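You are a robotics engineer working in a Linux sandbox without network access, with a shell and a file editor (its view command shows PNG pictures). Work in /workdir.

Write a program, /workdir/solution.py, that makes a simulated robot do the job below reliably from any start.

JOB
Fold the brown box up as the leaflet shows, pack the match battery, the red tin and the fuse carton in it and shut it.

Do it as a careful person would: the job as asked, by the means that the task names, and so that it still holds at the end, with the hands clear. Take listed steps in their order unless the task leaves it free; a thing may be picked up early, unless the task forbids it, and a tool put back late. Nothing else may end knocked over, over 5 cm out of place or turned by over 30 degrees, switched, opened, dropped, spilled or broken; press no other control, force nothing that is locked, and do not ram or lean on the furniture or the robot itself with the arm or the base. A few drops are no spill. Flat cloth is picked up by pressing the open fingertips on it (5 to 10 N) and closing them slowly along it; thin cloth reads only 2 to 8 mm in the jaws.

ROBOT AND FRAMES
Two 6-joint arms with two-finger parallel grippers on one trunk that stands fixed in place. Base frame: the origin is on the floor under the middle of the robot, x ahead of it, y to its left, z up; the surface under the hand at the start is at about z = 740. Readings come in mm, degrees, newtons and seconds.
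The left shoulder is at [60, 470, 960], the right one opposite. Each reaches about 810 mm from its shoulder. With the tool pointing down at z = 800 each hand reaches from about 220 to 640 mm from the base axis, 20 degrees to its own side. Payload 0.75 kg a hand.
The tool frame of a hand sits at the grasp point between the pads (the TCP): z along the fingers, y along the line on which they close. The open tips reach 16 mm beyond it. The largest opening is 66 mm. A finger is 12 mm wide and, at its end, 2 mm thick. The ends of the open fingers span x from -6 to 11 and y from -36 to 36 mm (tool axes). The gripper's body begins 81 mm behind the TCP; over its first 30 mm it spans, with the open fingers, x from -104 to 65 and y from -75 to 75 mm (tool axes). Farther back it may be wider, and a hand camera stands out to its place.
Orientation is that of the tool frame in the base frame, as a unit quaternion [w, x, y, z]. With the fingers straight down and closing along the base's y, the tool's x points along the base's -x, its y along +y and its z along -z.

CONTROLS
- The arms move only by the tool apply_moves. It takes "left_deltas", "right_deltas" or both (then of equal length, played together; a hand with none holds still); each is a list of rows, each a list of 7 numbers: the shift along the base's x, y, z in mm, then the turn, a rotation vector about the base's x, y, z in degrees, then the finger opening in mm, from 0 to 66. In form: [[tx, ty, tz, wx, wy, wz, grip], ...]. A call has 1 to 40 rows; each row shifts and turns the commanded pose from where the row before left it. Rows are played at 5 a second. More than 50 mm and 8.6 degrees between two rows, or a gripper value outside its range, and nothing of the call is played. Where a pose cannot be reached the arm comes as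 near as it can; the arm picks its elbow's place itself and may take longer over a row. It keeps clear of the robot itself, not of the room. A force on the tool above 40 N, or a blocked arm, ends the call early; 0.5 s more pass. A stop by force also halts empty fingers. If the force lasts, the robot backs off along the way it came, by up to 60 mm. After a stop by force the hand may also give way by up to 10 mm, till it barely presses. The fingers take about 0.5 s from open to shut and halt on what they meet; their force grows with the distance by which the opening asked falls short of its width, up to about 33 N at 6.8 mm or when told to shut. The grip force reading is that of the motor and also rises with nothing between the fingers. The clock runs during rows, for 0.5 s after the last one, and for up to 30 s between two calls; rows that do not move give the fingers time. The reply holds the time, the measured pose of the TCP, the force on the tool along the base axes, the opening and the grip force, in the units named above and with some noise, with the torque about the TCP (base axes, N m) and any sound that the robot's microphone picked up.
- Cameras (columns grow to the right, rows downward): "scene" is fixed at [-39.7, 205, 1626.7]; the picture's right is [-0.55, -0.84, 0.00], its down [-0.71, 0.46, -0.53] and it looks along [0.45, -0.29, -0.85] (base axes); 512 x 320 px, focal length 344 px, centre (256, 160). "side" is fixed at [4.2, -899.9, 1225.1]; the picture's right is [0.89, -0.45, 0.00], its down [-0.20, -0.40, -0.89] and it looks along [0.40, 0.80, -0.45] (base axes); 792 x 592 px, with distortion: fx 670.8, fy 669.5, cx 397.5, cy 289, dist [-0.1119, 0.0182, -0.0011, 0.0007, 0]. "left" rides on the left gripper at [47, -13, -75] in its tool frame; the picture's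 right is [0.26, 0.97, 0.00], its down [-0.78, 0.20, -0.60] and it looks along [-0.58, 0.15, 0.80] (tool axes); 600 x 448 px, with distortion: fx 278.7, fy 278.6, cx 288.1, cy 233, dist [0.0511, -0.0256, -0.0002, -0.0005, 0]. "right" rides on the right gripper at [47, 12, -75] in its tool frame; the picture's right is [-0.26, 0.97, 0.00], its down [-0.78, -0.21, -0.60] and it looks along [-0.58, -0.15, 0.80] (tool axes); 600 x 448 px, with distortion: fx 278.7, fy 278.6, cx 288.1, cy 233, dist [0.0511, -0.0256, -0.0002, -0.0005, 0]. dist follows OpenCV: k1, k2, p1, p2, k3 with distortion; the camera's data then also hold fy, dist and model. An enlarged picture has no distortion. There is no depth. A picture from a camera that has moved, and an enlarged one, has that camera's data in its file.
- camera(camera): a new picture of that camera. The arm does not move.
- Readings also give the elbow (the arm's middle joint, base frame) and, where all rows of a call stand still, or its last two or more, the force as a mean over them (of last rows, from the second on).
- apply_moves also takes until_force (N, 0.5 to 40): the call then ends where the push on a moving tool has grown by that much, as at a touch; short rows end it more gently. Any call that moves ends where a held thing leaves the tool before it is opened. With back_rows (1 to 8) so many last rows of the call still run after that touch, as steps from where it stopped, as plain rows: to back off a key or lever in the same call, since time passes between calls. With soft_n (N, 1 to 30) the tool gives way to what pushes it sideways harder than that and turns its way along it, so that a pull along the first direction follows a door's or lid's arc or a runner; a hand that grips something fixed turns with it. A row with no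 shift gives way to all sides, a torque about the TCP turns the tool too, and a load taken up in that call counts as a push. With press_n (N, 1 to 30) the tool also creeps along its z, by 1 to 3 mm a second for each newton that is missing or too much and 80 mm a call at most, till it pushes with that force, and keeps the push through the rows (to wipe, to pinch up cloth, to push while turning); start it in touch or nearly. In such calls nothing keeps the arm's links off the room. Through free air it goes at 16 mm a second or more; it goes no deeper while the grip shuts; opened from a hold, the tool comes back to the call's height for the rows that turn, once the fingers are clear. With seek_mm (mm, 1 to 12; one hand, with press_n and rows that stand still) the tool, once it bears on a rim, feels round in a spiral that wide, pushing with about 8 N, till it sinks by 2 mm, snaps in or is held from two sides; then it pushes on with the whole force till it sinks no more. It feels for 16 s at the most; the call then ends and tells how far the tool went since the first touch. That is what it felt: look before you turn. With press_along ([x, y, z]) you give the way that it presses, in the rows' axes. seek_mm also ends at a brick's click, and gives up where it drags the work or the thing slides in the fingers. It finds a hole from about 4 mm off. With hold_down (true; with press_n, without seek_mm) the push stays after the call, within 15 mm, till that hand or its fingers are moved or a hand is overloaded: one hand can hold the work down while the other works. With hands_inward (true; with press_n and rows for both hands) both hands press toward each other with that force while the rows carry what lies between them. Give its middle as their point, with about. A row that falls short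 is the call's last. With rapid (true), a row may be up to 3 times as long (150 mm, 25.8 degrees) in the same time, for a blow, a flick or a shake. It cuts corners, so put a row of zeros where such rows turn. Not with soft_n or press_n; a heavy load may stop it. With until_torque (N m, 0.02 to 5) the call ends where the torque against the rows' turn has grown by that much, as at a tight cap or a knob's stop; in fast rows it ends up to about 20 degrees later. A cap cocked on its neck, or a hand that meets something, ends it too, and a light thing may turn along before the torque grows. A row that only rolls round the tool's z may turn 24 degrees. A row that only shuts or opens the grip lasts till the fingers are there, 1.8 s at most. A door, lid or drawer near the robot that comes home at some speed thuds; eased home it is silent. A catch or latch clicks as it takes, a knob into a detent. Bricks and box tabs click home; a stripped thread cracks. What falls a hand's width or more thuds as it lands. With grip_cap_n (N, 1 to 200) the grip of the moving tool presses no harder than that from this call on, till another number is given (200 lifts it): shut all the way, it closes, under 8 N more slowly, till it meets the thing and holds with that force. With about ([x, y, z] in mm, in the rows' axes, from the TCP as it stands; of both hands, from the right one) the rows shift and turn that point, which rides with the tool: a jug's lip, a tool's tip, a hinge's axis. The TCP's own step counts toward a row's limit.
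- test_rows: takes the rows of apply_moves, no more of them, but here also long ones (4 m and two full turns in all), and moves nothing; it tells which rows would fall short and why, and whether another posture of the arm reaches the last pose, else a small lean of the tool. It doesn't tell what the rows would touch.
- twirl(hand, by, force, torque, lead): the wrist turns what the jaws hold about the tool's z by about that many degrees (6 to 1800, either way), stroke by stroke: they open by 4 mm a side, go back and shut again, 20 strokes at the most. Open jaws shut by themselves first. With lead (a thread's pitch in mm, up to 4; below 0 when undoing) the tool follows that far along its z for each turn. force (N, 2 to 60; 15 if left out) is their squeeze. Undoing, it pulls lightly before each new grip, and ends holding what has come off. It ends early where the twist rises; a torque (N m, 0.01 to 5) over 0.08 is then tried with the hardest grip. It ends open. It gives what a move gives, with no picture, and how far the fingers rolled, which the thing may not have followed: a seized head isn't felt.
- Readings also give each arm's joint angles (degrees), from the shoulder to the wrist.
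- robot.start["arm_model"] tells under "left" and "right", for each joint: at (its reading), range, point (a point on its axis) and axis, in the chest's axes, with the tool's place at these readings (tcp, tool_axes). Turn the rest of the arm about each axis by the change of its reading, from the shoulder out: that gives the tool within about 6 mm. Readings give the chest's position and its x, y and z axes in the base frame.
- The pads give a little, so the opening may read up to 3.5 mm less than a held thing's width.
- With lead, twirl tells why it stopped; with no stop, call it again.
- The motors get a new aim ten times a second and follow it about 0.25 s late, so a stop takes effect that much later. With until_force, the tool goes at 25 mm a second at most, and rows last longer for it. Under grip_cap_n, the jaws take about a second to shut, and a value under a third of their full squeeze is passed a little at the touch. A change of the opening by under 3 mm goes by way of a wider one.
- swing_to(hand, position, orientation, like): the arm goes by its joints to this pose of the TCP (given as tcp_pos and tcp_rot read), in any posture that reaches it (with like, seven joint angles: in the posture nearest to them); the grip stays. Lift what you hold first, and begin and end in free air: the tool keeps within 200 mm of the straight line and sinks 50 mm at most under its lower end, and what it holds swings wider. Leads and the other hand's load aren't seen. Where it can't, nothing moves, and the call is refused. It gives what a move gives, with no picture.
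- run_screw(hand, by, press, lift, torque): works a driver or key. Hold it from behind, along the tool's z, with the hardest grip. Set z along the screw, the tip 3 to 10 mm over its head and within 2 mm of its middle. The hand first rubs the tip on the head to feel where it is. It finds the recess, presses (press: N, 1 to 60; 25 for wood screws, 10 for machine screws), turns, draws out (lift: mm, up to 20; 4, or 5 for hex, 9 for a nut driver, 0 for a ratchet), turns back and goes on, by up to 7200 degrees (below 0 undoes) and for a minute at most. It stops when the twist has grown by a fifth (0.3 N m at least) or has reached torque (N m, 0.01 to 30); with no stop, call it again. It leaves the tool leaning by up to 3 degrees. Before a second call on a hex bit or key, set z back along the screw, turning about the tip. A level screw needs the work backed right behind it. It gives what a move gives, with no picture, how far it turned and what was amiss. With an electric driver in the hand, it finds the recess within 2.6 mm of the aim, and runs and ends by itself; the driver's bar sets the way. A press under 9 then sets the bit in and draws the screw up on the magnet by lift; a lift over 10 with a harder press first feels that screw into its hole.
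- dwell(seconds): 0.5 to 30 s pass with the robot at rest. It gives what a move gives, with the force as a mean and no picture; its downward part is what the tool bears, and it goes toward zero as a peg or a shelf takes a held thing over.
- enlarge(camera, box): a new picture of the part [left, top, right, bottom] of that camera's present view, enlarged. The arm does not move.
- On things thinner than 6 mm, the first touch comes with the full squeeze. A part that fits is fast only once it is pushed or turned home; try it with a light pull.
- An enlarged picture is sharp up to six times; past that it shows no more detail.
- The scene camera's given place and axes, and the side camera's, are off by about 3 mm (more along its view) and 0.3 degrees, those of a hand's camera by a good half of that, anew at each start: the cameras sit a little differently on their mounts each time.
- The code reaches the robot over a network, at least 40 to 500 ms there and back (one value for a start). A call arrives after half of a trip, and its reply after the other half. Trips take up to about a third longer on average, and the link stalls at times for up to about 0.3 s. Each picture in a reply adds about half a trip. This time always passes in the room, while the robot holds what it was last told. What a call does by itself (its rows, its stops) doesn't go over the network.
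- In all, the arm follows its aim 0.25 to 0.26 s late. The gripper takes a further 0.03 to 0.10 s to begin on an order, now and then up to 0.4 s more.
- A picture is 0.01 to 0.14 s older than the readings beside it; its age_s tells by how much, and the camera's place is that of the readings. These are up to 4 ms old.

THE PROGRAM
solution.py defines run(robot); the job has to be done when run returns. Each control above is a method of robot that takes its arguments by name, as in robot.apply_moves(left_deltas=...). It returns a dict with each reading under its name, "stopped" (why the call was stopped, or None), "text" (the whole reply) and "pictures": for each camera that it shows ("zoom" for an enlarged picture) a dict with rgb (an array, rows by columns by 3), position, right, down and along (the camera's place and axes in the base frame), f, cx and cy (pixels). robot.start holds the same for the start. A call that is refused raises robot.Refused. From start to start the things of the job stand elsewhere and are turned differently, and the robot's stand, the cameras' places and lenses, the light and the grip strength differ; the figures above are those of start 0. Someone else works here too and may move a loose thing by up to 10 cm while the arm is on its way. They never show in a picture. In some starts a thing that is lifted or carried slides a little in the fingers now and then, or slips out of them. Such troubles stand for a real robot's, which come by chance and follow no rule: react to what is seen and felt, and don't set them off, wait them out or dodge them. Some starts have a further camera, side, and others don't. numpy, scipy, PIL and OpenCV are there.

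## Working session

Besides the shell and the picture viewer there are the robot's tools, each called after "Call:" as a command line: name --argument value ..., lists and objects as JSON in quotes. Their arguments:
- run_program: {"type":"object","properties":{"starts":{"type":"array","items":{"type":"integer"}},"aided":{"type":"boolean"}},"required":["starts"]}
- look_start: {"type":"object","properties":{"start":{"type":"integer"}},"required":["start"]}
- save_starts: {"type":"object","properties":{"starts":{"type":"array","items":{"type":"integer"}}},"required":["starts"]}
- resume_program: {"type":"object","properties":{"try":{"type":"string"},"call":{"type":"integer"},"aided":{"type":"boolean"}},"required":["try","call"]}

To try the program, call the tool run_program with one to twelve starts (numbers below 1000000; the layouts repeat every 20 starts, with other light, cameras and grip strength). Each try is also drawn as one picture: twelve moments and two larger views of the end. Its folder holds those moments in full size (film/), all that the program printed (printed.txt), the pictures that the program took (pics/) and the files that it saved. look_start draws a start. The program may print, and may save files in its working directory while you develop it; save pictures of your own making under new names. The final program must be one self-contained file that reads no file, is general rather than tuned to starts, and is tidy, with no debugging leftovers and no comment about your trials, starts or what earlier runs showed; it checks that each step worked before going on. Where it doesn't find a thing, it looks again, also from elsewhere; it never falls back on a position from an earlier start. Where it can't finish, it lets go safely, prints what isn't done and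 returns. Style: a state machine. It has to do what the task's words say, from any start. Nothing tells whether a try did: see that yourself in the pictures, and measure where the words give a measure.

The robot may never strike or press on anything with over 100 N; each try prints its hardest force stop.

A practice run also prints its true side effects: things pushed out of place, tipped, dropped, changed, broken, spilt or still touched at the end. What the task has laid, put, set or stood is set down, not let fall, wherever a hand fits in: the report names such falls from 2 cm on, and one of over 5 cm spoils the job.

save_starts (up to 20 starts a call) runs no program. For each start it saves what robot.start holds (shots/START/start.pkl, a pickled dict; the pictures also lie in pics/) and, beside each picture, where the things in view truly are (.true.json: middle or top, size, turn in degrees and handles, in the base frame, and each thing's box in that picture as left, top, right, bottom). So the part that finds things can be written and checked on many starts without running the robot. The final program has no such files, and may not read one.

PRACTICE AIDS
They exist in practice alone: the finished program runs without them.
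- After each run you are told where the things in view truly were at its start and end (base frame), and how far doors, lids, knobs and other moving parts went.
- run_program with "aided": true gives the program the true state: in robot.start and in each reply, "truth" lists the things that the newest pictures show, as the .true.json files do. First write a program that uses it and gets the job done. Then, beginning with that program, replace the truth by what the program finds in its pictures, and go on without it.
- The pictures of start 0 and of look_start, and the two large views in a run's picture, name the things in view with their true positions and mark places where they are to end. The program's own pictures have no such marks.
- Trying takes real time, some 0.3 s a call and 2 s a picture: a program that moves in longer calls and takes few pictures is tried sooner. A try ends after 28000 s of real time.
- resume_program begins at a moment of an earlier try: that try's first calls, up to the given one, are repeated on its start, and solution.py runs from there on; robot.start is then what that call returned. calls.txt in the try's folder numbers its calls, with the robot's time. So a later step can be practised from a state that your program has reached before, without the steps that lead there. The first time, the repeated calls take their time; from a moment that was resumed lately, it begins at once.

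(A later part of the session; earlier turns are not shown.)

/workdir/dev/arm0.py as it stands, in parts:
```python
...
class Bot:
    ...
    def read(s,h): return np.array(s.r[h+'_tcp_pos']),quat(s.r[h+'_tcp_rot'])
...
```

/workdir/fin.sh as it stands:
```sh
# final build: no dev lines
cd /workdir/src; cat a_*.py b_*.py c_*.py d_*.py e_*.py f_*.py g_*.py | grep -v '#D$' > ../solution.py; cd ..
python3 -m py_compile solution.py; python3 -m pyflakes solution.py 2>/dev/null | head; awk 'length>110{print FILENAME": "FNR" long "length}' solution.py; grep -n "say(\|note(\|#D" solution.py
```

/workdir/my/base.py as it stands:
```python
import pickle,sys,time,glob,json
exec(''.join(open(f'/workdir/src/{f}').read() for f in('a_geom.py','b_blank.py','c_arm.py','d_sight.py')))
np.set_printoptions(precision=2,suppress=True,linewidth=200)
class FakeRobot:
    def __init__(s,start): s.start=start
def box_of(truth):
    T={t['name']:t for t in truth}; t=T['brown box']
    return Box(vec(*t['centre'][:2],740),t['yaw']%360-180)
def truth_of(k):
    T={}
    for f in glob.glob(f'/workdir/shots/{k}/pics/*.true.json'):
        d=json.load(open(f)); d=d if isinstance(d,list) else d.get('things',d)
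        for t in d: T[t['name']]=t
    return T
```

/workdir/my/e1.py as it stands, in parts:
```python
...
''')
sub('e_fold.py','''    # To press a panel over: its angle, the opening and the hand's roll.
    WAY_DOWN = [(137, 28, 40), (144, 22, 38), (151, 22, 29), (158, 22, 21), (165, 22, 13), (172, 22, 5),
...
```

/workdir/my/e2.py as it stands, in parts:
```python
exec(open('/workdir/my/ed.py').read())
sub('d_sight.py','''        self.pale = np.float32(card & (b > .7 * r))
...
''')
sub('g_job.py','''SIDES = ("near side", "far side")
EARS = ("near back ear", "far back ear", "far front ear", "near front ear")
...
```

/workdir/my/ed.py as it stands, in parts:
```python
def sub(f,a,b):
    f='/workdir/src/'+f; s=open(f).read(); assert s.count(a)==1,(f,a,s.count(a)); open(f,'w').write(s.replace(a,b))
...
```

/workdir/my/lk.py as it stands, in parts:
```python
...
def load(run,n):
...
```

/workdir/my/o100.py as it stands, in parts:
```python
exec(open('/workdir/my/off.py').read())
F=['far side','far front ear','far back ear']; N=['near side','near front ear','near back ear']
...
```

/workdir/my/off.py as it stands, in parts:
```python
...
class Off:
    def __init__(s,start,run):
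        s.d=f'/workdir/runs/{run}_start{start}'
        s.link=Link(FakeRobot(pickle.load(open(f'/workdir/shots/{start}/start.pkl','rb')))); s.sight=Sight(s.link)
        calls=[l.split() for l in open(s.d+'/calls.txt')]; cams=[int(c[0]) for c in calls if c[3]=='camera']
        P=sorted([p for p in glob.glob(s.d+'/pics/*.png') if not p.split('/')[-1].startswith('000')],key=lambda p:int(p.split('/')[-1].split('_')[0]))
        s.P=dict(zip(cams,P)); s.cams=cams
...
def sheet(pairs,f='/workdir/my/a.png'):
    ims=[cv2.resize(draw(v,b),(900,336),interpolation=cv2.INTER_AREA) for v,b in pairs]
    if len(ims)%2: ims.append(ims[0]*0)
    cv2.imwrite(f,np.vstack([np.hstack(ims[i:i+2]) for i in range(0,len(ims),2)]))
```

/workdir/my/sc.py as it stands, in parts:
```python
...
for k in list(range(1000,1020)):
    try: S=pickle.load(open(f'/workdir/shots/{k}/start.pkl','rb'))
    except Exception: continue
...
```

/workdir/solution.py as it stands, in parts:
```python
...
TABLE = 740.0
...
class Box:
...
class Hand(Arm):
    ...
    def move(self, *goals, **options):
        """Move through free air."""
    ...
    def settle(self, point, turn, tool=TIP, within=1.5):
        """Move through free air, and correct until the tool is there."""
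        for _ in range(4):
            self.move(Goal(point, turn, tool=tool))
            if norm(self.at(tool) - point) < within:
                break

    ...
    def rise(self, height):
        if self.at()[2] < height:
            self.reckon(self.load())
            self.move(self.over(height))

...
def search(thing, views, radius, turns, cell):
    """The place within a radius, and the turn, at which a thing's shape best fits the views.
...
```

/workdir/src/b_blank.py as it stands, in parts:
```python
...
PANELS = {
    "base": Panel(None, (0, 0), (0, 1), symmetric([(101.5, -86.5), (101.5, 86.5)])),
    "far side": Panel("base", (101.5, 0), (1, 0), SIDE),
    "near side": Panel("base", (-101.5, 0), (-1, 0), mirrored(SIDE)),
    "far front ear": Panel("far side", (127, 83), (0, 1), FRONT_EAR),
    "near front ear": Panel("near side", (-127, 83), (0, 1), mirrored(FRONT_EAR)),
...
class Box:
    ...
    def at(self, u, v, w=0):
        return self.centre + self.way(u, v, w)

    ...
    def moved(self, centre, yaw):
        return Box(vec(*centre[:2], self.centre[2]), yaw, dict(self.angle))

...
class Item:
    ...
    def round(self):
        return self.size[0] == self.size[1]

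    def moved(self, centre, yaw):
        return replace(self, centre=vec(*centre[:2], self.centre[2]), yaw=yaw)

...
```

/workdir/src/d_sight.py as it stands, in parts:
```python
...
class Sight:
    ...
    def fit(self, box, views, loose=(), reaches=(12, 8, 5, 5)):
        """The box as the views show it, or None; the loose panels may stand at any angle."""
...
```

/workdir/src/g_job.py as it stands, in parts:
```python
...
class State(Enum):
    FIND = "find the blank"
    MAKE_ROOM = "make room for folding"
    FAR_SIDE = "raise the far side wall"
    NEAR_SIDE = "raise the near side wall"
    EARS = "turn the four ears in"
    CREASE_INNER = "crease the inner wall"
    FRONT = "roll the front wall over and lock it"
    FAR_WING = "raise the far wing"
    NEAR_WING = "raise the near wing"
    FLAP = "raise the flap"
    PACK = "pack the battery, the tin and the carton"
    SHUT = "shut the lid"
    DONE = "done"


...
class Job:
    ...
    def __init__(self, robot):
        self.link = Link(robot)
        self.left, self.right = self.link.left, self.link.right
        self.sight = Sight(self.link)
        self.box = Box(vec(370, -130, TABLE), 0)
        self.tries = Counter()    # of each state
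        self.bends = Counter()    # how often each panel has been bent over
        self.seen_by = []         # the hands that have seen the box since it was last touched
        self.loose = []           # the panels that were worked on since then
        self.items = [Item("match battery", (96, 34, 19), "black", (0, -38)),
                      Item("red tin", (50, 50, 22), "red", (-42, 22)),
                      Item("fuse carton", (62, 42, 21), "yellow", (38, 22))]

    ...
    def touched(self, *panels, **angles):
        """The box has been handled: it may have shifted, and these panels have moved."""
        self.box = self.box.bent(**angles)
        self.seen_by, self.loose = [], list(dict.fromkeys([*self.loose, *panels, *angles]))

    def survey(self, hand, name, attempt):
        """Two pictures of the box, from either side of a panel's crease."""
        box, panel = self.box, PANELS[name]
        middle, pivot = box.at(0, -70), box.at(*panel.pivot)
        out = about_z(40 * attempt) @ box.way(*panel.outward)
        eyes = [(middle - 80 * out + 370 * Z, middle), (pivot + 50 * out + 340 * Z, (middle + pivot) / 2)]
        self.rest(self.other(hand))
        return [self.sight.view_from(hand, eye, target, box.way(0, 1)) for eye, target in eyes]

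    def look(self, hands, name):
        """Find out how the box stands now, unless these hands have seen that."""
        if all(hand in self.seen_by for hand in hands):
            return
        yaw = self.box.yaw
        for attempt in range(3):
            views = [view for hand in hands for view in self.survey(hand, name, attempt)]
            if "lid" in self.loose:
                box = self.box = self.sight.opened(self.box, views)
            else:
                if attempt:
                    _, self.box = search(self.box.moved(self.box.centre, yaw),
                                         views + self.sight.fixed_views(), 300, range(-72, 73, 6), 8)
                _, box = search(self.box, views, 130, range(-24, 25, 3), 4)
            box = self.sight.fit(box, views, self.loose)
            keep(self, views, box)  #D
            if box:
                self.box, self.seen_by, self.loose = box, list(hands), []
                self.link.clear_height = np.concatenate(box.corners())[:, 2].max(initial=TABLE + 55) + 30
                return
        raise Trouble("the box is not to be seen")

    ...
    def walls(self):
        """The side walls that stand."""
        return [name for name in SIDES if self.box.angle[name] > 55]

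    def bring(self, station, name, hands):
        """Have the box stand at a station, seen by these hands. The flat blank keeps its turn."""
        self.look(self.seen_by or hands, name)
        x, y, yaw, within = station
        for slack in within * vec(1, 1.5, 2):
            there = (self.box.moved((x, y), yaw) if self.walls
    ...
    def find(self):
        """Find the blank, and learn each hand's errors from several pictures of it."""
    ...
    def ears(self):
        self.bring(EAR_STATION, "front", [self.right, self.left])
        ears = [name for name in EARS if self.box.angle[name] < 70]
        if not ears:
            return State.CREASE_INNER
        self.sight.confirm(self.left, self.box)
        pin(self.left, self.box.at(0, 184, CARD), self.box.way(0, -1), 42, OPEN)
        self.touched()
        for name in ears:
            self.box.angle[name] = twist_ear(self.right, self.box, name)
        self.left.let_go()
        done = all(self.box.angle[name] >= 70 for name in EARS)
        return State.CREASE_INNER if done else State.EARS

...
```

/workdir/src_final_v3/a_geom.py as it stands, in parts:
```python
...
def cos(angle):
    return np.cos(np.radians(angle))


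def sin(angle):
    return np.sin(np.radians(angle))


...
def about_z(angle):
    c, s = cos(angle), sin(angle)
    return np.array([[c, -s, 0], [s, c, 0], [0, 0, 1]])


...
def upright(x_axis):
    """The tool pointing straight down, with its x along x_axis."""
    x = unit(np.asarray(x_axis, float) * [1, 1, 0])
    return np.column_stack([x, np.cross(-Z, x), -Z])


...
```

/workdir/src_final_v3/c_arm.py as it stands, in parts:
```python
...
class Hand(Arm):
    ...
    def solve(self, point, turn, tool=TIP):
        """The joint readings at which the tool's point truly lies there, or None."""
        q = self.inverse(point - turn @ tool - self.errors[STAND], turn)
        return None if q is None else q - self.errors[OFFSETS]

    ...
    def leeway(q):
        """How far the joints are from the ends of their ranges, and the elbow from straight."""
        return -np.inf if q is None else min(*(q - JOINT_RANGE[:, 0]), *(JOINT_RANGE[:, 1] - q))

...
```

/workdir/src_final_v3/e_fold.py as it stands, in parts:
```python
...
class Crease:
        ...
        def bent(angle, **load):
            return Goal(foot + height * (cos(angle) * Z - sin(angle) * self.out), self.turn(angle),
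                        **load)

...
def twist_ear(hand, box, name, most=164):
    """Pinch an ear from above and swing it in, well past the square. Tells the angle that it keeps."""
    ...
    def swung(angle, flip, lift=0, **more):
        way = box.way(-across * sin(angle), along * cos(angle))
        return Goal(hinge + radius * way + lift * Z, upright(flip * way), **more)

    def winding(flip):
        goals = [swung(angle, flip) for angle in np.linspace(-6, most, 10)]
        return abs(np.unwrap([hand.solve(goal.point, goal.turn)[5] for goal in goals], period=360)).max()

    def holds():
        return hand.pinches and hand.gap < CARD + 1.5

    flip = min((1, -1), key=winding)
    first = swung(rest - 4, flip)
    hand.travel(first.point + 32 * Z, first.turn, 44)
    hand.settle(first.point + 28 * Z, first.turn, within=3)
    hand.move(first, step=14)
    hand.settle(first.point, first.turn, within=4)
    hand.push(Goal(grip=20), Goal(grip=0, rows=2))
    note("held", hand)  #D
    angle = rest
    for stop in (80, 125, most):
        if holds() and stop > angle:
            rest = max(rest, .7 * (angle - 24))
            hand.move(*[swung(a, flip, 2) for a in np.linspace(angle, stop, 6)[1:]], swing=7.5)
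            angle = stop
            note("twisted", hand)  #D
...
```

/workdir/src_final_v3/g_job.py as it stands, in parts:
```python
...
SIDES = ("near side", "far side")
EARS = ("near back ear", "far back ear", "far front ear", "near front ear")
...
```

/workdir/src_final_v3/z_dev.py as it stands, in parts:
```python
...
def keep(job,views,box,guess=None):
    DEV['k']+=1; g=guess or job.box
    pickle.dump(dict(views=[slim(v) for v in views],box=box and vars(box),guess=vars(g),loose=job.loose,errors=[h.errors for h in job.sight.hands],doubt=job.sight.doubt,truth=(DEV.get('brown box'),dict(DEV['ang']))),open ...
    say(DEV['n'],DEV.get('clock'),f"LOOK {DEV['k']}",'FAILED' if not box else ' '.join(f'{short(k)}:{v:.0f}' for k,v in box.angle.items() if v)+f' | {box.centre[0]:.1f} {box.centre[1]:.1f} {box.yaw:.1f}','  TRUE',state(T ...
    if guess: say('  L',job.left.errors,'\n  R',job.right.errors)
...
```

```bash
cd /workdir; cat > my/e3.py <<'E'
exec(open('/workdir/my/ed.py').read())
sub('g_job.py','''        self.loose = []           # the panels that were worked on since then
''','''        self.loose = []           # the panels that were worked on since then
        self.vain_looks = 0       # in a row; each next one is from another side
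''')
sub('g_job.py','''    def survey(self, hand, name, attempt):''','''    def survey(self, hand, name):''')
sub('g_job.py','about_z(40 * attempt) @ box.way(*panel.outward)','about_z(40 * self.vain_looks) @ box.way(*panel.outward)')
sub('g_job.py','self.survey(hand, name, attempt)]','self.survey(hand, name)]')
sub('g_job.py','''            box = self.sight.fit(box, views, self.loose)
            keep(self, views, box)  #D
            if box:
''','''            box = self.sight.fit(box, views, list(dict.fromkeys(self.loose + self.open_ears)))
            keep(self, views, box)  #D
            self.vain_looks = 0 if box else self.vain_looks + 1
            if box:
''')
sub('g_job.py','''        return [name for name in SIDES if self.box.angle[name] > 55]
''','''        return [name for name in SIDES if self.box.angle[name] > 55]

    @property
    def open_ears(self):
        """The ears of those walls that are not turned in yet; they may be splayed outward."""
        return [name for name in EARS if PANELS[name].parent in self.walls and self.box.angle[name] < 70]
''')
sub('g_job.py','''            self.box.angle[name] = twist_ear(self.right, self.box, name)
''','''            self.box.angle[name] = twist_ear(self.right, self.box, name)
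            if self.box.angle[name] < 70:
                self.touched(PANELS[name].parent)
''')
sub('e_fold.py','np.linspace(-6, most, 10)]','np.linspace(rest, most, 10)]')
sub('e_fold.py','first = swung(rest - 4, flip)','first = swung(rest, flip)')
E
python3 my/e3.py; cat > my/o101.py <<'E'
exec(open('/workdir/my/off.py').read())
o=Off(101,107); b=o.find()
E=list(EARS)
b=o.look([251,253,256,258],b.moved((375,-230),0).bent(**{'far side':86,'near side':92}),E)
t=time.time(); c=o.look([303,305,308,310],b,list(SIDES)+E); print(time.time()-t)
sheet([(v,c) for v in o.views])
h=o.link.right
for name in EARS:
  across, along = np.sign(PANELS[name].pivot)
  for rest in (0,-12,-19,-35,-45):
    hinge=b.at(102.5*across,83*along,30); out=[]
    for flip in (1,-1):
        qs=[]
        for a in np.linspace(rest,164,10):
            way=b.way(-across*sin(a),along*cos(a)); qs.append(h.solve(hinge+48*way,upright(flip*way)))
        out.append((round(abs(np.unwrap([q[5] for q in qs],period=360)).max()),round(min(h.leeway(q) for q in qs))))
    print(name,rest,out)
E
python3 my/o101.py
```

```text
   agree 2016 9 9 mm 0.3
FIND  | 465.3 -168.5 -2.2
   agree 809 14 17 mm 0.3
 [251, 253, 256, 258] search fs:86 ns:92 | 379.0 -230.0 0.0 
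    fit fs:86 ns:90 ffe:-18 nfe:-35 fbe:-18 nbe:-35 | 375.8 -231.0 0.1
   agree 885 6 14 mm 0.3
 [303, 305, 308, 310] search fs:86 ns:90 ffe:-18 nfe:-35 fbe:-18 nbe:-35 | 383.8 -227.0 3.1 
    fit fs:71 ns:83 ffe:-13 nfe:-36 fbe:-13 nbe:-27 | 378.8 -225.2 4.4
3.2288079261779785
near back ear 0 [(215, -4), (113, 33)]
near back ear -12 [(215, -10), (127, 31)]
near back ear -19 [(215, -8), (135, 30)]
near back ear -35 [(215, -5), (154, 18)]
near back ear -45 [(215, -3), (166, 6)]
far back ear 0 [(97, 35), (278, -7)]
far back ear -12 [(97, 35), (278, -2)]
far back ear -19 [(97, 35), (278, 3)]
far back ear -35 [(113, 34), (278, -4)]
far back ear -45 [(122, 33), (278, -9)]
far front ear 0 [(129, 16), (223, -5)]
far front ear -12 [(140, 15), (223, -8)]
far front ear -19 [(146, 14), (223, -6)]
far front ear -35 [(161, 11), (223, -2)]
far front ear -45 [(171, 1), (223, 0)]
near front ear 0 [(302, -8), (122, 37)]
near front ear -12 [(302, 0), (122, 37)]
near front ear -19 [(302, -3), (122, 37)]
near front ear -35 [(302, -3), (122, 37)]
near front ear -45 [(302, 2), (122, 37)]
```

View /workdir/my/a.png

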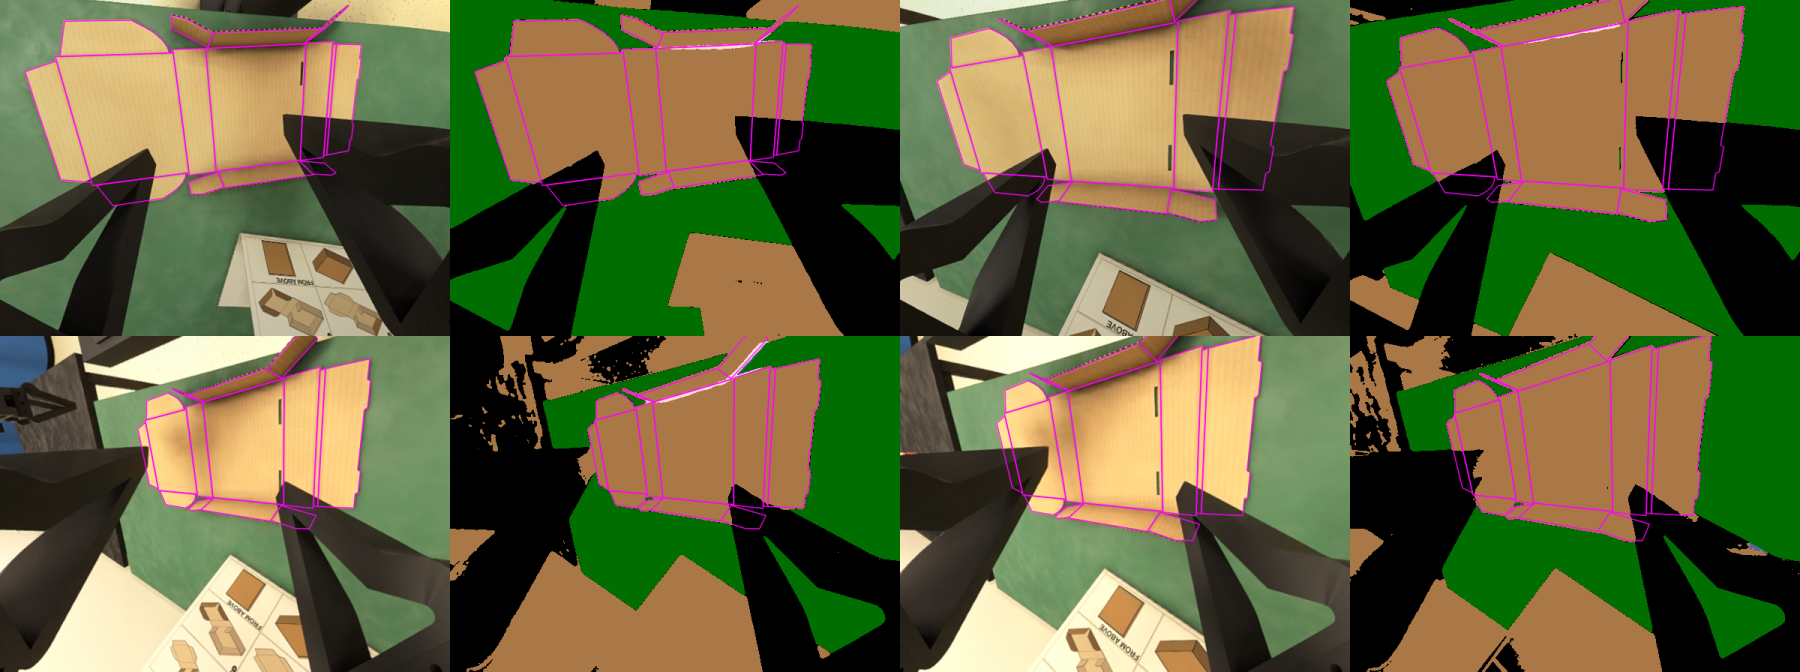

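```bash
cd /workdir; sed -n 259,303p runs/107_start101/calls.txt | cut -c1-150; echo; sed -n 245,292p runs/107_start98/calls.txt | cut -c1-150; ls runs/107_start101/film; awk '/===== .* EARS/,/===== .* CREASE/' runs/103_start96/dbg.txt | cut -c1-200
```

```text
259 399.4 s camera
260 402.4 s apply_moves
261 403.4 s apply_moves
262 404.3 s apply_moves
263 405.6 s apply_moves
264 409.0 s apply_moves
265 409.9 s apply_moves
266 411.2 s apply_moves
267 412.2 s apply_moves
268 413.3 s apply_moves
269 414.5 s apply_moves
270 415.6 s apply_moves
271 416.9 s apply_moves
272 418.1 s apply_moves
273 419.2 s apply_moves
274 423.7 s apply_moves
275 424.6 s apply_moves
276 425.4 s apply_moves
277 426.5 s apply_moves
278 427.4 s apply_moves
279 428.8 s apply_moves
280 430.1 s apply_moves
281 431.2 s apply_moves
282 436.1 s apply_moves
283 436.9 s apply_moves
284 437.8 s apply_moves
285 439.1 s apply_moves
286 439.9 s apply_moves
287 440.8 s apply_moves
288 441.7 s apply_moves
289 442.8 s apply_moves
290 444.2 s apply_moves
291 445.4 s apply_moves
292 446.3 s apply_moves
293 450.6 s apply_moves
294 451.5 s apply_moves
295 452.7 s apply_moves
296 453.6 s apply_moves
297 455.0 s apply_moves
298 456.3 s apply_moves
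299 457.4 s apply_moves
300 458.9 s apply_moves
301 462.1 s apply_moves
302 464.7 s apply_moves
303 464.9 s camera

245 439.2 s camera
246 442.6 s apply_moves
247 443.9 s apply_moves
248 445.4 s apply_moves
249 448.9 s apply_moves
250 450.0 s apply_moves
251 451.5 s apply_moves
252 452.6 s apply_moves
253 453.7 s apply_moves
254 455.8 s apply_moves
255 457.3 s apply_moves
256 458.6 s apply_moves
257 463.5 s apply_moves
258 464.6 s apply_moves
259 465.9 s apply_moves
260 467.0 s apply_moves
261 468.7 s apply_moves
262 472.6 s apply_moves
263 475.7 s apply_moves
264 478.6 s apply_moves
265 481.7 s apply_moves
266 483.2 s apply_moves
267 484.5 s apply_moves
268 488.0 s apply_moves
269 489.1 s apply_moves
270 490.2 s apply_moves
271 491.5 s apply_moves
272 492.7 s apply_moves
273 494.2 s apply_moves
274 498.1 s apply_moves
275 501.0 s apply_moves
276 503.9 s apply_moves
277 507.0 s apply_moves
278 508.3 s apply_moves
279 509.6 s apply_moves
280 512.7 s apply_moves
281 514.0 s apply_moves
282 515.1 s apply_moves
283 516.2 s apply_moves
284 517.5 s apply_moves
285 518.6 s apply_moves
286 520.5 s apply_moves
287 522.0 s apply_moves
288 523.2 s apply_moves
289 524.9 s apply_moves
290 528.5 s apply_moves
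291 531.1 s apply_moves
292 531.5 s camera
00_0s.png
01_37s.png
02_83s.png
03_122s.png
04_193s.png
05_271s.png
06_416s.png
07_535s.png
08_585s.png
09_649s.png
10_744s.png
11_795s.png
===== 327 528.0 EARS
   agree 92 10 11 mm 1.2
331 535.3   pinched in [-2.5 19.8] out [ 1.1 19.8] phi 0 F [-2. -1.  9.] g 1.6 32.7  | 422 -220 -1
332 536.9 R hauled [-100.5    0.9   23.1] F [ 4.  4. -3.] g 1.6 33.0  | 375 -225 0
333 537.8 R hauled [-100.7    0.6   22.6] F [ 2.  1. 13.] g 1.6 32.7 ns:89 | 375 -225 0
335 540.8   left in [22.4 75.2] out [68.5 74.9] phi -0 F [-0.  0. -4.] g 44.1 0.0  | 375 -225 1
   agree 579 33 83 mm 0.4
344 553.1 LOOK 19 fs:86 ns:90 | 375.5 -232.0 -0.2   TRUE nfe:-32 ns:89 nbe:-32 ffe:-11 fs:85 fbe:-11 | 375 -225 1
   agree 141 12 5 mm 0.6
350 562.2 L pressed [  0.3 184.7   7.9] F [ 3. -3. 19.] g 63.8 0.0  | 375 -225 1
355 570.4 R held [-105.1 -131.3   29.5] F [ 1. -0.  0.] g 2.0 33.4 nbe:-5 | 375 -225 1
356 574.2 R twisted [-53.7 -92.3  31. ] F [-2. -2.  1.] g 2.0 33.1 nbe:79 | 375 -225 1
357 577.1 R twisted [-62.4 -55.1  31.9] F [-1. -3.  0.] g 2.0 32.9 nbe:126 | 375 -225 1
358 579.6 R twisted [-88.1 -37.7  32.4] F [ 7.  5. -4.] g 2.2 32.5 ns:88 nbe:161 | 374 -225 0
361 585.2 R let go [-56.6 -80.5  76.8] F [-0.  0. -4.] g 21.8 0.1 nbe:84 | 372 -226 0
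367 593.7 R held [ 106.1 -129.9   30.5] F [-1. -1.  2.] g 2.1 33.0 fs:88 fbe:-7 | 373 -226 0
368 597.5 R twisted [ 55.5 -92.2  34.5] F [-5. -2. -1.] g 1.7 33.6 fs:90 fbe:79 | 373 -226 0 tilt 1
369 600.3 R twisted [ 64.7 -57.   31.8] F [-8. -4.  4.] g 1.8 33.2 fbe:126 | 375 -225 1
370 602.9 R twisted [ 89.6 -40.6  31.7] F [-11.  -7.   8.] g 1.8 32.8 fs:88 fbe:161 | 376 -225 1
373 608.2 R let go [ 59.9 -77.2  76.2] F [ 0.  1. -4.] g 22.0 0.1 fs:86 fbe:85 | 376 -225 1
379 617.0 R held [106.5 132.8  31.3] F [-5. -5.  0.] g 1.6 32.8 ffe:-5 fs:89 | 376 -225 1
380 620.8 R twisted [54.4 92.6 32.6] F [ 6.  5. -0.] g 1.6 33.2 ffe:79 | 376 -225 1
381 623.6 R twisted [62.2 54.5 31.6] F [ 7.  6. -2.] g 1.6 32.9 ffe:125 | 376 -225 1
382 626.1 R twisted [88.  35.9 32.2] F [-8. -5.  2.] g 1.7 33.0 front:-2 ffe:161 | 376 -225 1
385 631.6 R let go [54.2 81.2 68.6] F [ 1.  0. -4.] g 21.9 0.0 front:0 ffe:84 fs:87 | 376 -225 1
   >> 390 stopped in row 1 (right hand): the force on the tool passed its limit at 41 N (the readings are from after the stop); the commanded pose is now the measured one
393 643.3 R held [-103.   125.6   25.7] F [-0. -0.  2.] g 1.7 33.1 nfe:-3 ns:90 | 378 -227 1
394 647.3 R twisted [-52.1  86.7  23.7] F [2. 6. 6.] g 1.7 33.1 nfe:75 ns:92 | 374 -236 -3
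395 650.0 R twisted [-61.7  47.2  25. ] F [ 4.  5. -2.] g 1.7 33.0 nfe:122 | 372 -241 -3
396 652.6 R twisted [-88.5  35.7  32.4] F [ 4.  4. -4.] g 1.7 32.9 nfe:154 ns:88 | 359 -246 -10 tilt 1
399 658.2 R let go [-55.8  79.4  69.9] F [ 1.  1. -4.] g 21.6 0.0 nfe:80 ns:91 | 357 -245 -11
===== 400 659.8 CREASE_INNER
```

```bash
cd /workdir; cat > my/e4.py <<'E'
exec(open('/workdir/my/ed.py').read())
sub('e_fold.py','''    hand.move(first, step=14)
    hand.settle(first.point, first.turn, within=4)
''','''    if not hand.move(first, step=14):
        hand.rise(hinge[2] + 45)
        return rest
    hand.settle(first.point, first.turn, within=4)
''')
sub('g_job.py','''                self.touched(PANELS[name].parent)
''','''                self.touched(PANELS[name].parent)
                break
''')
E
python3 my/e4.py; cat > my/mkcp.py <<'E'
exec(open('/workdir/my/off.py').read())
import shutil
E=list(EARS)
for k,cs,c,at in((101,[239,241],241,(405.7,-236.6,-2.8)),(98,[225,227],227,(395.7,-235.2,-3))):
    o=Off(k,107); b=o.find()
    b=o.look(cs,b.moved(at[:2],at[2]).bent(**{'far side':86,'near side':92}),E)
    s=o.sight
    shutil.copy(f'/workdir/shots/{k}/start.pkl',o.d+'/start.pkl')
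    pickle.dump(dict(state='EARS',box=vars(b),seen=['right'],loose=[],items=[dict(centre=None,yaw=0)]*3,errors=[h.errors for h in s.hands],doubt=s.doubt,clear=TABLE+85,mount=[(s.mount[h].place,s.mount[h].axes) for h in s.hands]),open(o.d+f'/cp{c:04d}.pkl','wb'))
E
python3 my/mkcp.py; sh mk.sh CREASE_INNER; echo "RESUME={375.5:('107_start101',241),410.4:('107_start98',227)}" >> solution.py; sed -n '/def ears/,/def crease_inner/p' src/g_job.py
```

```text
   agree 2016 9 9 mm 0.3
FIND  | 465.3 -168.5 -2.2
   agree 508 2 2 mm 0.4
 [239, 241] search fs:86 ns:92 | 405.7 -240.6 -2.8 
    fit fs:86 ns:92 ffe:-18 nfe:-35 fbe:-18 nbe:-35 | 405.4 -236.7 -2.6
   agree 1850 37 83 mm 0.3
FIND  | 361.8 2.9 0.1
   agree 438 5 2 mm 0.4
 [225, 227] search fs:86 ns:92 | 395.7 -235.2 -3.0 
    fit fs:87 ns:93 ffe:-18 nfe:-35 fbe:-18 nbe:-35 | 395.4 -234.6 -2.9
    def ears(self):
        self.bring(EAR_STATION, "front", [self.right, self.left])
        ears = [name for name in EARS if self.box.angle[name] < 70]
        if not ears:
            return State.CREASE_INNER
        self.sight.confirm(self.left, self.box)
        pin(self.left, self.box.at(0, 184, CARD), self.box.way(0, -1), 42, OPEN)
        self.touched()
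        for name in ears:
            self.box.angle[name] = twist_ear(self.right, self.box, name)
            if self.box.angle[name] < 70:
                self.touched(PANELS[name].parent)
                break
        self.left.let_go()
        done = all(self.box.angle[name] >= 70 for name in EARS)
        return State.CREASE_INNER if done else State.EARS

    def crease_inner(self):
```

Call:
resume_program --try "107_start101" --call 241 --aided true

```text
start 101: the program ran to its end; ended at 503 s after 72 calls; force stops 2, the hardest at 42 N; side effects: spares box inner is still touched; picture: runs/109_start101/film.png
truly, at the start (base frame, mm): brown box middle [462.0, -164.0, 741.0], turned 178.0 degrees; match battery middle [319.0, 148.0, 749.0], turned -50.0 degrees; brown box inside top [462.0, -165.0, 743.0], turned 178.0 degrees; red tin middle [488.0, 269.0, 751.0], turned -146.0 degrees; fuse carton middle [520.0, 76.0, 750.0], turned -30.0 degrees; brown box inner wall middle [467.0, 6.0, 741.0], turned to -0.0 degrees (shut 90.0, open 0.0); brown box right side middle [335.0, -159.0, 741.0], turned to 0.0 degrees (shut 90.0, open 0.0); brown box wall top middle [466.0, -22.0, 741.0], turned to -0.0 degrees (shut 90.0, open 0.0); brown box right front ear middle [338.0, -47.0, 741.0], turned to -0.0 degrees (shut 90.0, open 0.0); brown box front wall middle [465.0, -51.0, 741.0], turned to -0.0 degrees (shut 90.0, open 0.0); brown box right back ear middle [331.0, -271.0, 741.0], turned to 0.0 degrees (shut 90.0, open 0.0); brown box back wall middle [458.0, -276.0, 741.0], turned to -0.0 degrees (shut 90.0, open 0.0); brown box left front ear middle [592.0, -55.0, 741.0], turned to -0.0 degrees (shut 90.0, open 0.0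); brown box left side middle [589.0, -168.0, 741.0], turned to 0.0 degrees (shut 90.0, open 0.0); brown box right lid wing middle [338.0, -382.0, 741.0], turned to 0.0 degrees (shut 90.0, open 0.0); brown box lid middle [454.0, -383.0, 741.0], turned to 0.0 degrees (shut 90.0, open 0.0)
truly, at the end (base frame, mm): brown box middle [372.0, -229.0, 742.0], turned 180.0 degrees; match battery middle [263.0, 273.0, 749.0], turned -89.0 degrees; brown box inside top [372.0, -231.0, 743.0], turned 180.0 degrees; red tin middle [488.0, 269.0, 751.0], turned -146.0 degrees; fuse carton middle [383.0, 272.0, 750.0], turned 2.0 degrees; brown box inner wall middle [372.0, -60.0, 741.0], turned to 0.3 degrees (shut 90.0, open 0.0); brown box wall top middle [372.0, -88.0, 742.0], turned to 0.4 degrees (shut 90.0, open 0.0); brown box right front ear middle [299.0, -142.0, 768.0], turned to 83.2 degrees (shut 90.0, open 0.0); brown box front wall middle [372.0, -117.0, 742.0], turned to -0.9 degrees (shut 90.0, open 0.0); brown box right side middle [270.0, -229.0, 768.0], turned to 89.1 degrees (shut 90.0, open 0.0); brown box left front ear middle [446.0, -142.0, 770.0], turned to 83.1 degrees (shut 90.0, open 0.0); brown box right back ear middle [298.0, -315.0, 768.0], turned to 84.1 degrees (shut 90.0, open 0.0); brown box left side middle [475.0, -229.0, 768.0], turned to 85.9 degrees (shut 90.0, open 0.0); brown box back wall middle [372.0, -341.0, 742.0], turned to 0.0 degrees (shut 90.0, open 0.0); brown box left back ear middle [447.0, -316.0, 769.0], turned to 83.8 degrees (shut 90.0, open 0.0); brown box lid middle [372.0, -448.0, 741.0], turned to 0.2 degrees (shut 90.0, open 0.0)
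truly, parts that move: brown box inner wall turns from 90 (shut) to 0 (open) degrees: -0 at the start, -0.1 to 1.9 on the way, 0.3 at the end; brown box right side turns from 90 (shut) to 0 (open) degrees: 0 at the start, 0 to 160.9 on the way, 89.1 at the end; brown box wall top turns from 90 (shut) to 0 (open) degrees: -0 at the start, -0.1 to 1.2 on the way, 0.4 at the end; brown box right front ear turns from 90 (shut) to 0 (open) degrees: -0 at the start, -70.8 to 159 on the way, 83.2 at the end; brown box front wall turns from 90 (shut) to 0 (open) degrees: -0 at the start, -5.1 to 1.1 on the way, -0.9 at the end; brown box right back ear turns from 90 (shut) to 0 (open) degrees: 0 at the start, -71 to 161.9 on the way, 84.1 at the end; brown box back wall turns from 90 (shut) to 0 (open) degrees: -0 at the start, -1.5 to 0.6 on the way, 0 at the end; brown box left front ear turns from 90 (shut) to 0 (open) degrees: -0 at the start, -38.5 to 158.8 on the way, 83.1 at the end
At 376 s: turn the four ears in
```

```bash
cd /workdir; cut -c1-220 runs/109_start101/dbg.txt
```

```text
===== 0 375.5 EARS
   agree 106 0 0 mm 0.6
4 381.4   pinched in [-3.1 20.7] out [ 0.7 20.7] phi 0 F [-1. -3.  5.] g 1.8 29.3 ns:90 nbe:-36 nfe:-35 fs:85 fbe:-18 ffe:-18 | 401 -233 -2
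5 382.4 R hauled [-97.9   0.9  23.9] F [ 4.  5. -2.] g 1.8 29.0  | 375 -227 0
8 385.0 R hauled [-98.7   0.5  23.6] F [ 2. -4. 16.] g 1.8 28.7 ns:88 | 374 -227 0
10 387.7   left in [ 7.7 72.7] out [53. 73.] phi 0 F [-0.  0. -4.] g 43.4 0.0  | 374 -227 0
   agree 802 15 11 mm 0.3
19 399.4 LOOK 1 fs:86 ns:90 ffe:-18 nfe:-35 fbe:-19 nbe:-35 | 376.5 -232.1 -0.4   TRUE ns:89 nbe:-36 nfe:-35 fs:85 fbe:-18 ffe:-18 | 374 -227 0
   agree 161 1 0 mm 0.2
26 410.3 L pressed [ -1.6 184.8   7.1] F [ 2. -4. 11.] g 65.8 0.0  | 374 -227 0
31 418.4 R held [-130.2 -122.8   29.2] F [ 4.  3. -0.] g 2.2 29.4  | 373 -227 0
32 423.1 R twisted [-55.  -91.1  30.8] F [-3. -0.  1.] g 2.2 28.8 ns:91 nbe:79 front:-2 | 370 -227 -1
33 425.8 R twisted [-63.4 -52.7  32.6] F [-3.  4. -2.] g 2.4 29.5 ns:89 nbe:124 | 370 -227 -1
34 428.4 R twisted [-87.4 -35.1  33.7] F [ 7. 11. -6.] g 2.4 29.0 nbe:162 front:-4 | 372 -228 0 tilt 1
37 433.8 R let go [-54.2 -85.2  75.8] F [-0.  0. -5.] g 22.1 0.1 nbe:84 front:-1 | 370 -229 0
42 441.5 R held [ 114.9 -128.9   28.7] F [0. 0. 0.] g 2.1 28.8 fs:87 | 370 -229 0 tilt 1
43 445.2 R twisted [ 53.5 -92.9  31.7] F [ 0.  0. -3.] g 1.8 28.6 front:0 fs:90 fbe:79 | 371 -229 0
44 447.9 R twisted [ 63.6 -54.9  32.4] F [-9. -3.  2.] g 1.8 28.8 fbe:126 | 372 -229 0 tilt 1
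45 450.4 R twisted [ 88.  -39.1  31.3] F [-11.  -5.   4.] g 2.1 29.3 fs:88 fbe:161 | 373 -228 0
48 455.6 R let go [ 61.1 -79.6  77. ] F [-1.  1. -4.] g 21.8 0.1 front:-1 fbe:84 | 374 -228 0
54 464.1 R held [116.7 128.8  28.4] F [5. 4. 0.] g 1.9 28.9  | 374 -228 0
55 467.8 R twisted [55.7 91.8 30. ] F [10.  8. -5.] g 1.9 29.6 ffe:80 | 373 -228 0
56 470.5 R twisted [61.7 55.2 31.5] F [10.  7. -6.] g 1.9 29.8 ffe:125 | 371 -229 0
57 473.2 R twisted [84.1 38.  33.9] F [-8. -3. -0.] g 2.3 29.1 front:-5 inner:2 ffe:159 | 371 -229 0 tilt 1
60 478.4 R let go [52.2 77.2 64.3] F [-0. -0. -4.] g 22.1 0.0 front:-0 fs:86 inner:0 ffe:83 | 371 -229 0
65 486.1 R held [-130.4  120.4   28.4] F [-0. -1. -0.] g 1.9 29.2  | 371 -229 0
66 490.9 R twisted [-56.8  92.2  28.8] F [ 4.  6. -4.] g 1.9 28.3 nfe:80 | 371 -229 0 tilt 1
67 493.7 R twisted [-64.6  57.2  33.5] F [ 5.  8. -5.] g 1.9 28.5 nfe:125 front:-4 inner:2 | 371 -229 0
68 496.4 R twisted [-87.2  39.9  35.5] F [ 6. 11. -6.] g 2.2 28.9 ns:87 nfe:159 | 372 -228 0
71 501.6 R let go [-54.5  76.7  69.4] F [ 1. -0. -4.] g 21.8 0.1 ns:89 nfe:84 front:-1 inner:0 | 372 -229 0
===== 72 503.1 CREASE_INNER
```

```bash
cd /workdir; cat > my/reg.py <<'E'
__name__='x'
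exec(open('/workdir/my/lk.py').read())
def short(n): return ''.join(w[0] for w in n.split()) if ' ' in n else n
t0=time.time()
for d in sys.argv[1:]:
  run=d.split('/')[-1]
  for f in sorted(glob.glob(f'{d}/look*.pkl'))[1:]:
    if time.time()-t0>50: break
    L=pickle.load(open(f,'rb'))
    if not L['box'] or not set(L['loose'])&set(SIDES): continue
    L,views,sight=load(run,int(f[-6:-4])); T=L['truth'][1]; g=Box(**L['guess'])
    _,b=search(g,views,130,range(-24,25,3),4)
    ears=[n for n in EARS if g.angle[PANELS[n].parent]>55]
    r=sight.fit(b,views,L['loose']+ears)
    print(run,f[-6:-4],'FAILED' if not r else ' '.join(f"{short(n)} {T.get(n,0):.0f}/{r.angle[n]:.0f}(was {L['box']['angle'][n]:.0f})" for n in L['loose']+ears),flush=True)
E
R=$(ls -d runs/*/ | sed 's:/$::' | while read d; do [ -f $d/look03.pkl ] && grep -q "= .* FAR_SIDE" $d/dbg.txt && grep -q TRUE.*fs: $d/dbg.txt && echo $d; done | tail -14 | tac); A=$(echo "$R" | awk 'NR%2'); B=$(echo "$R" | awk 'NR%2==0'); (OMP_NUM_THREADS=1 python3 my/reg.py $A > /tmp/a.txt 2>&1 &); OMP_NUM_THREADS=1 python3 my/reg.py $B; sleep 2; cat /tmp/a.txt; sh fin.sh; wc -l solution.py
```

```text
094_start58 07 fs 77/78(was 78) fbe -1/-1(was 0) ffe -0/-3(was 0)
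094_start58 09 ns 77/78(was 78) nbe -3/-2(was 0) fbe -1/-1(was 0) ffe -0/-2(was 0) nfe -3/-4(was 0)
093_start49 15 fs 79/80(was 80) fbe -3/-2(was 0) ffe -3/-3(was 0)
093_start49 17 ns 82/83(was 84) nbe -6/-5(was 0) fbe -3/-3(was 0) ffe -3/-5(was 0) nfe -6/-6(was 0)
095_start55 08 fs 87/87(was 87) fbe -20/-21(was 0) ffe -20/-1(was 0)
095_start55 10 ns 79/80(was 81) nbe -5/-5(was 0) fbe -20/-21(was 0) ffe -20/-21(was 0) nfe -5/-5(was 0)
095_start55 11 ns 87/88(was 87) nbe -25/-25(was 0) fbe -20/-21(was 0) ffe -20/-20(was 0) nfe -24/-25(was 0)
094_start55 08 fs 75/77(was 76) fbe -1/-1(was 0) ffe -1/-1(was 0)
094_start55 10 ns 0/2(was 3) fbe -1/-1(was 0) ffe -1/-2(was 0)
1971 solution.py
```

```bash
cd /workdir; cp solution.py my/final_v4.py; cp -r src src_final_v4
```

```text
(no output)
```

Call:
run_program --starts '[100,98,109,110,111,112,113,114,115,117,118,119]' --aided false

```text
start 100: the program ran to its end; ended at 1213 s after 739 calls; force stops 5, the hardest at 44 N; side effects: none; picture: runs/110_start100/film.png
truly, at the start (base frame, mm): brown box middle [327.0, -145.0, 741.0], turned 159.0 degrees; match battery middle [519.0, 178.0, 749.0], turned 97.0 degrees; brown box inside top [326.0, -147.0, 743.0], turned 159.0 degrees; red tin middle [451.0, 98.0, 751.0], turned 135.0 degrees; fuse carton middle [327.0, 149.0, 750.0], turned -114.0 degrees; brown box left side middle [445.0, -192.0, 741.0], turned to 0.0 degrees (shut 90.0, open 0.0); brown box back wall middle [286.0, -250.0, 741.0], turned to -0.0 degrees (shut 90.0, open 0.0); brown box left back ear middle [404.0, -296.0, 741.0], turned to 0.0 degrees (shut 90.0, open 0.0); brown box inner wall middle [389.0, 13.0, 741.0], turned to -0.0 degrees (shut 90.0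, open 0.0); brown box front wall middle [368.0, -41.0, 741.0], turned to -0.0 degrees (shut 90.0, open 0.0); brown box left front ear middle [486.0, -87.0, 741.0], turned to -0.0 degrees (shut 90.0, open 0.0); brown box right front ear middle [250.0, 6.0, 741.0], turned to -0.0 degrees (shut 90.0, open 0.0); brown box wall top middle [378.0, -14.0, 741.0], turned to -0.0 degrees (shut 90.0, open 0.0); brown box right side middle [208.0, -99.0, 741.0], turned to 0.0 degrees (shut 90.0, open 0.0); brown box lid middle [246.0, -349.0, 741.0], turned to -0.0 degrees (shut 90.0, open 0.0); brown box left lid wing middle [354.0, -395.0, 741.0], turned to 0.0 degrees (shut 90.0, open 0.0)
truly, at the end (base frame, mm): brown box middle [363.0, 58.0, 741.0], turned -172.0 degrees; match battery middle [370.0, 21.0, 752.0], turned 98.0 degrees; brown box inside top [363.0, 56.0, 743.0], turned -172.0 degrees; fuse carton middle [403.0, 85.0, 753.0], turned -171.0 degrees; brown box wall top middle [351.0, 141.0, 792.0], turned to 91.4 degrees (shut 90.0, open 0.0); brown box front wall middle [350.0, 144.0, 767.0], turned to 89.4 degrees (shut 90.0, open 0.0); brown box right front ear middle [279.0, 130.0, 767.0], turned to 89.6 degrees (shut 90.0, open 0.0); brown box inner wall middle [351.0, 137.0, 767.0], turned to 87.8 degrees (shut 90.0, open 0.0); brown box lid flap middle [352.0, 132.0, 765.0], turned to 85.3 degrees (shut 90.0, open 0.0); brown box left front ear middle [422.0, 151.0, 767.0], turned to 89.6 degrees (shut 90.0, open 0.0); brown box lid middle [364.0, 51.0, 789.0], turned to 94.5 degrees (shut 90.0, open 0.0); brown box right side middle [262.0, 43.0, 767.0], turned to 89.7 degrees (shut 90.0, open 0.0); brown box right lid wing middle [268.0, 40.0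, 769.0], turned to 93.1 degrees (shut 90.0, open 0.0); brown box left side middle [463.0, 72.0, 767.0], turned to 89.7 degrees (shut 90.0, open 0.0); brown box left lid wing middle [458.0, 67.0, 769.0], turned to 94.1 degrees (shut 90.0, open 0.0); leaflet middle [661.0, -301.0, 873.0], turned -89.0 degrees
truly, parts that move: brown box left side turns from 90 (shut) to 0 (open) degrees: 0 at the start, 0 to 150 on the way, 89.7 at the end; brown box back wall turns from 90 (shut) to 0 (open) degrees: -0 at the start, -1.6 to 90.5 on the way, 87.7 at the end; brown box left back ear turns from 90 (shut) to 0 (open) degrees: 0 at the start, -33.9 to 160.3 on the way, 89.5 at the end; brown box inner wall turns from 90 (shut) to 0 (open) degrees: -0 at the start, -0.1 to 124.8 on the way, 87.8 at the end; brown box front wall turns from 90 (shut) to 0 (open) degrees: -0 at the start, -4.6 to 90.5 on the way, 89.4 at the end; brown box left front ear turns from 90 (shut) to 0 (open) degrees: -0 at the start, -33.6 to 158.1 on the way, 89.6 at the end; brown box right front ear turns from 90 (shut) to 0 (open) degrees: -0 at the start, -43.8 to 159.7 on the way, 89.6 at the end; brown box wall top turns from 90 (shut) to 0 (open) degrees: -0 at the start, -0.6 to 94.3 on the way, 91.4 at the end
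At 0 s: find the blank
At 58 s: make room for folding
At 108 s: make room for folding
At 128 s: make room for folding
At 146 s: make room for folding
At 146 s: raise the far side wall
At 223 s: raise the far side wall
At 288 s: raise the near side wall
At 383 s: raise the near side wall
At 429 s: turn the four ears in
At 553 s: crease the inner wall
At 613 s: roll the front wall over and lock it
At 736 s: raise the far wing
At 814 s: raise the near wing
At 911 s: raise the near wing
At 957 s: raise the flap
At 1034 s: pack the battery, the tin and the carton
At 1065 s: pack the battery, the tin and the carton
At 1084 s: pack the battery, the tin and the carton
At 1103 s: pack the battery, the tin and the carton
At 1120 s: shut the lid
The box is folded, packed and shut.

start 98: the program ran to its end; ended at 1214 s after 656 calls; force stops 1, the hardest at 44 N; side effects: none; picture: runs/110_start98/film.png
truly, at the start (base frame, mm): brown box middle [356.0, -1.0, 741.0], turned 179.0 degrees; match battery middle [269.0, 285.0, 749.0], turned -75.0 degrees; brown box inside top [356.0, -3.0, 743.0], turned 179.0 degrees; red tin middle [438.0, 291.0, 751.0], turned 45.0 degrees; fuse carton middle [584.0, 311.0, 750.0], turned -160.0 degrees; brown box front wall middle [357.0, 111.0, 741.0], turned to -0.0 degrees (shut 90.0, open 0.0); brown box back wall middle [354.0, -113.0, 741.0], turned to -0.0 degrees (shut 90.0, open 0.0); brown box right side middle [229.0, 1.0, 741.0], turned to 0.0 degrees (shut 90.0, open 0.0); brown box left side middle [483.0, -2.0, 741.0], turned to 0.0 degrees (shut 90.0, open 0.0); brown box wall top middle [357.0, 140.0, 741.0], turned to -0.0 degrees (shut 90.0, open 0.0); brown box right front ear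 middle [230.0, 113.0, 741.0], turned to -0.0 degrees (shut 90.0, open 0.0); brown box inner wall middle [358.0, 169.0, 741.0], turned to -0.0 degrees (shut 90.0, open 0.0); brown box right back ear middle [228.0, -111.0, 741.0], turned to 0.0 degrees (shut 90.0, open 0.0); brown box left front ear middle [484.0, 110.0, 741.0], turned to -0.0 degrees (shut 90.0, open 0.0); brown box left back ear middle [481.0, -114.0, 741.0], turned to 0.0 degrees (shut 90.0, open 0.0); brown box lid middle [353.0, -220.0, 741.0], turned to 0.0 degrees (shut 90.0, open 0.0)
truly, at the end (base frame, mm): brown box middle [356.0, 53.0, 741.0], turned -175.0 degrees; match battery middle [367.0, 15.0, 752.0], turned -85.0 degrees; brown box inside top [357.0, 51.0, 743.0], turned -175.0 degrees; red tin middle [314.0, 71.0, 754.0], turned 42.0 degrees; fuse carton middle [394.0, 82.0, 753.0], turned -175.0 degrees; brown box wall top middle [349.0, 136.0, 792.0], turned to 92.8 degrees (shut 90.0, open 0.0); brown box front wall middle [349.0, 139.0, 767.0], turned to 89.5 degrees (shut 90.0, open 0.0); brown box right front ear middle [277.0, 129.0, 767.0], turned to 89.6 degrees (shut 90.0, open 0.0); brown box inner wall middle [349.0, 132.0, 767.0], turned to 86.4 degrees (shut 90.0, open 0.0); brown box lid flap middle [350.0, 128.0, 765.0], turned to 85.2 degrees (shut 90.0, open 0.0); brown box left front ear middle [421.0, 142.0, 767.0], turned to 89.6 degrees (shut 90.0, open 0.0); brown box lid middle [357.0, 46.0, 789.0], turned to 94.5 degrees (shut 90.0, open 0.0); brown box right side middle [255.0, 44.0, 767.0], turned to 89.7 degrees (shut 90.0, open 0.0); brown box right lid wing middle [261.0, 40.0, 769.0], turned to 93.6 degrees (shut 90.0, open 0.0); brown box left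 side middle [458.0, 62.0, 767.0], turned to 89.8 degrees (shut 90.0, open 0.0); brown box left lid wing middle [453.0, 57.0, 769.0], turned to 92.5 degrees (shut 90.0, open 0.0)
truly, parts that move: brown box front wall turns from 90 (shut) to 0 (open) degrees: -0 at the start, -3.5 to 90.5 on the way, 89.5 at the end; brown box back wall turns from 90 (shut) to 0 (open) degrees: -0 at the start, -1.6 to 90.5 on the way, 87.7 at the end; brown box right side turns from 90 (shut) to 0 (open) degrees: 0 at the start, 0 to 152.5 on the way, 89.7 at the end; brown box left side turns from 90 (shut) to 0 (open) degrees: 0 at the start, 0 to 153.1 on the way, 89.8 at the end; brown box wall top turns from 90 (shut) to 0 (open) degrees: -0 at the start, -0.6 to 95.1 on the way, 92.8 at the end; brown box right front ear turns from 90 (shut) to 0 (open) degrees: -0 at the start, -40 to 160.3 on the way, 89.6 at the end; brown box inner wall turns from 90 (shut) to 0 (open) degrees: -0 at the start, -0 to 125 on the way, 86.4 at the end; brown box right back ear turns from 90 (shut) to 0 (open) degrees: 0 at the start, -20.3 to 161.8 on the way, 89.5 at the end
At 0 s: find the blank
At 61 s: make room for folding
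At 126 s: raise the far side wall
At 212 s: raise the near side wall
At 322 s: turn the four ears in
At 464 s: crease the inner wall
At 534 s: roll the front wall over and lock it
At 700 s: raise the far wing
At 786 s: raise the near wing
At 897 s: raise the flap
At 967 s: pack the battery, the tin and the carton
At 1017 s: pack the battery, the tin and the carton
At 1035 s: pack the battery, the tin and the carton
At 1064 s: pack the battery, the tin and the carton
At 1090 s: pack the battery, the tin and the carton
At 1108 s: shut the lid
The box is folded, packed and shut.

start 109: the program ran to its end; ended at 1275 s after 663 calls; force stops 3, the hardest at 41 N; side effects: none; picture: runs/110_start109/film.png
truly, at the start (base frame, mm): brown box middle [422.0, -148.0, 741.0], turned 149.0 degrees; match battery middle [602.0, 150.0, 749.0], turned 8.0 degrees; brown box inside top [421.0, -149.0, 743.0], turned 149.0 degrees; red tin middle [600.0, 40.0, 751.0], turned 56.0 degrees; fuse carton middle [468.0, 115.0, 750.0], turned -58.0 degrees; brown box back wall middle [364.0, -244.0, 741.0], turned to -0.0 degrees (shut 90.0, open 0.0); brown box right back ear middle [256.0, -179.0, 741.0], turned to 0.0 degrees (shut 90.0, open 0.0); brown box right side middle [313.0, -83.0, 741.0], turned to 0.0 degrees (shut 90.0, open 0.0); brown box left back ear middle [474.0, -309.0, 741.0], turned to 0.0 degrees (shut 90.0, open 0.0); brown box left side middle [531.0, -213.0, 741.0], turned to 0.0 degrees (shut 90.0, open 0.0); brown box lid middle [309.0, -336.0, 741.0], turned to 0.0 degrees (shut 90.0, open 0.0); brown box right front ear middle [371.0, 14.0, 741.0], turned to -0.0 degrees (shut 90.0, open 0.0); brown box front wall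 middle [480.0, -52.0, 741.0], turned to -0.0 degrees (shut 90.0, open 0.0); brown box right lid wing middle [208.0, -279.0, 741.0], turned to 0.0 degrees (shut 90.0, open 0.0); brown box wall top middle [495.0, -27.0, 741.0], turned to -0.0 degrees (shut 90.0, open 0.0); brown box left lid wing middle [408.0, -399.0, 741.0], turned to 0.0 degrees (shut 90.0, open 0.0)
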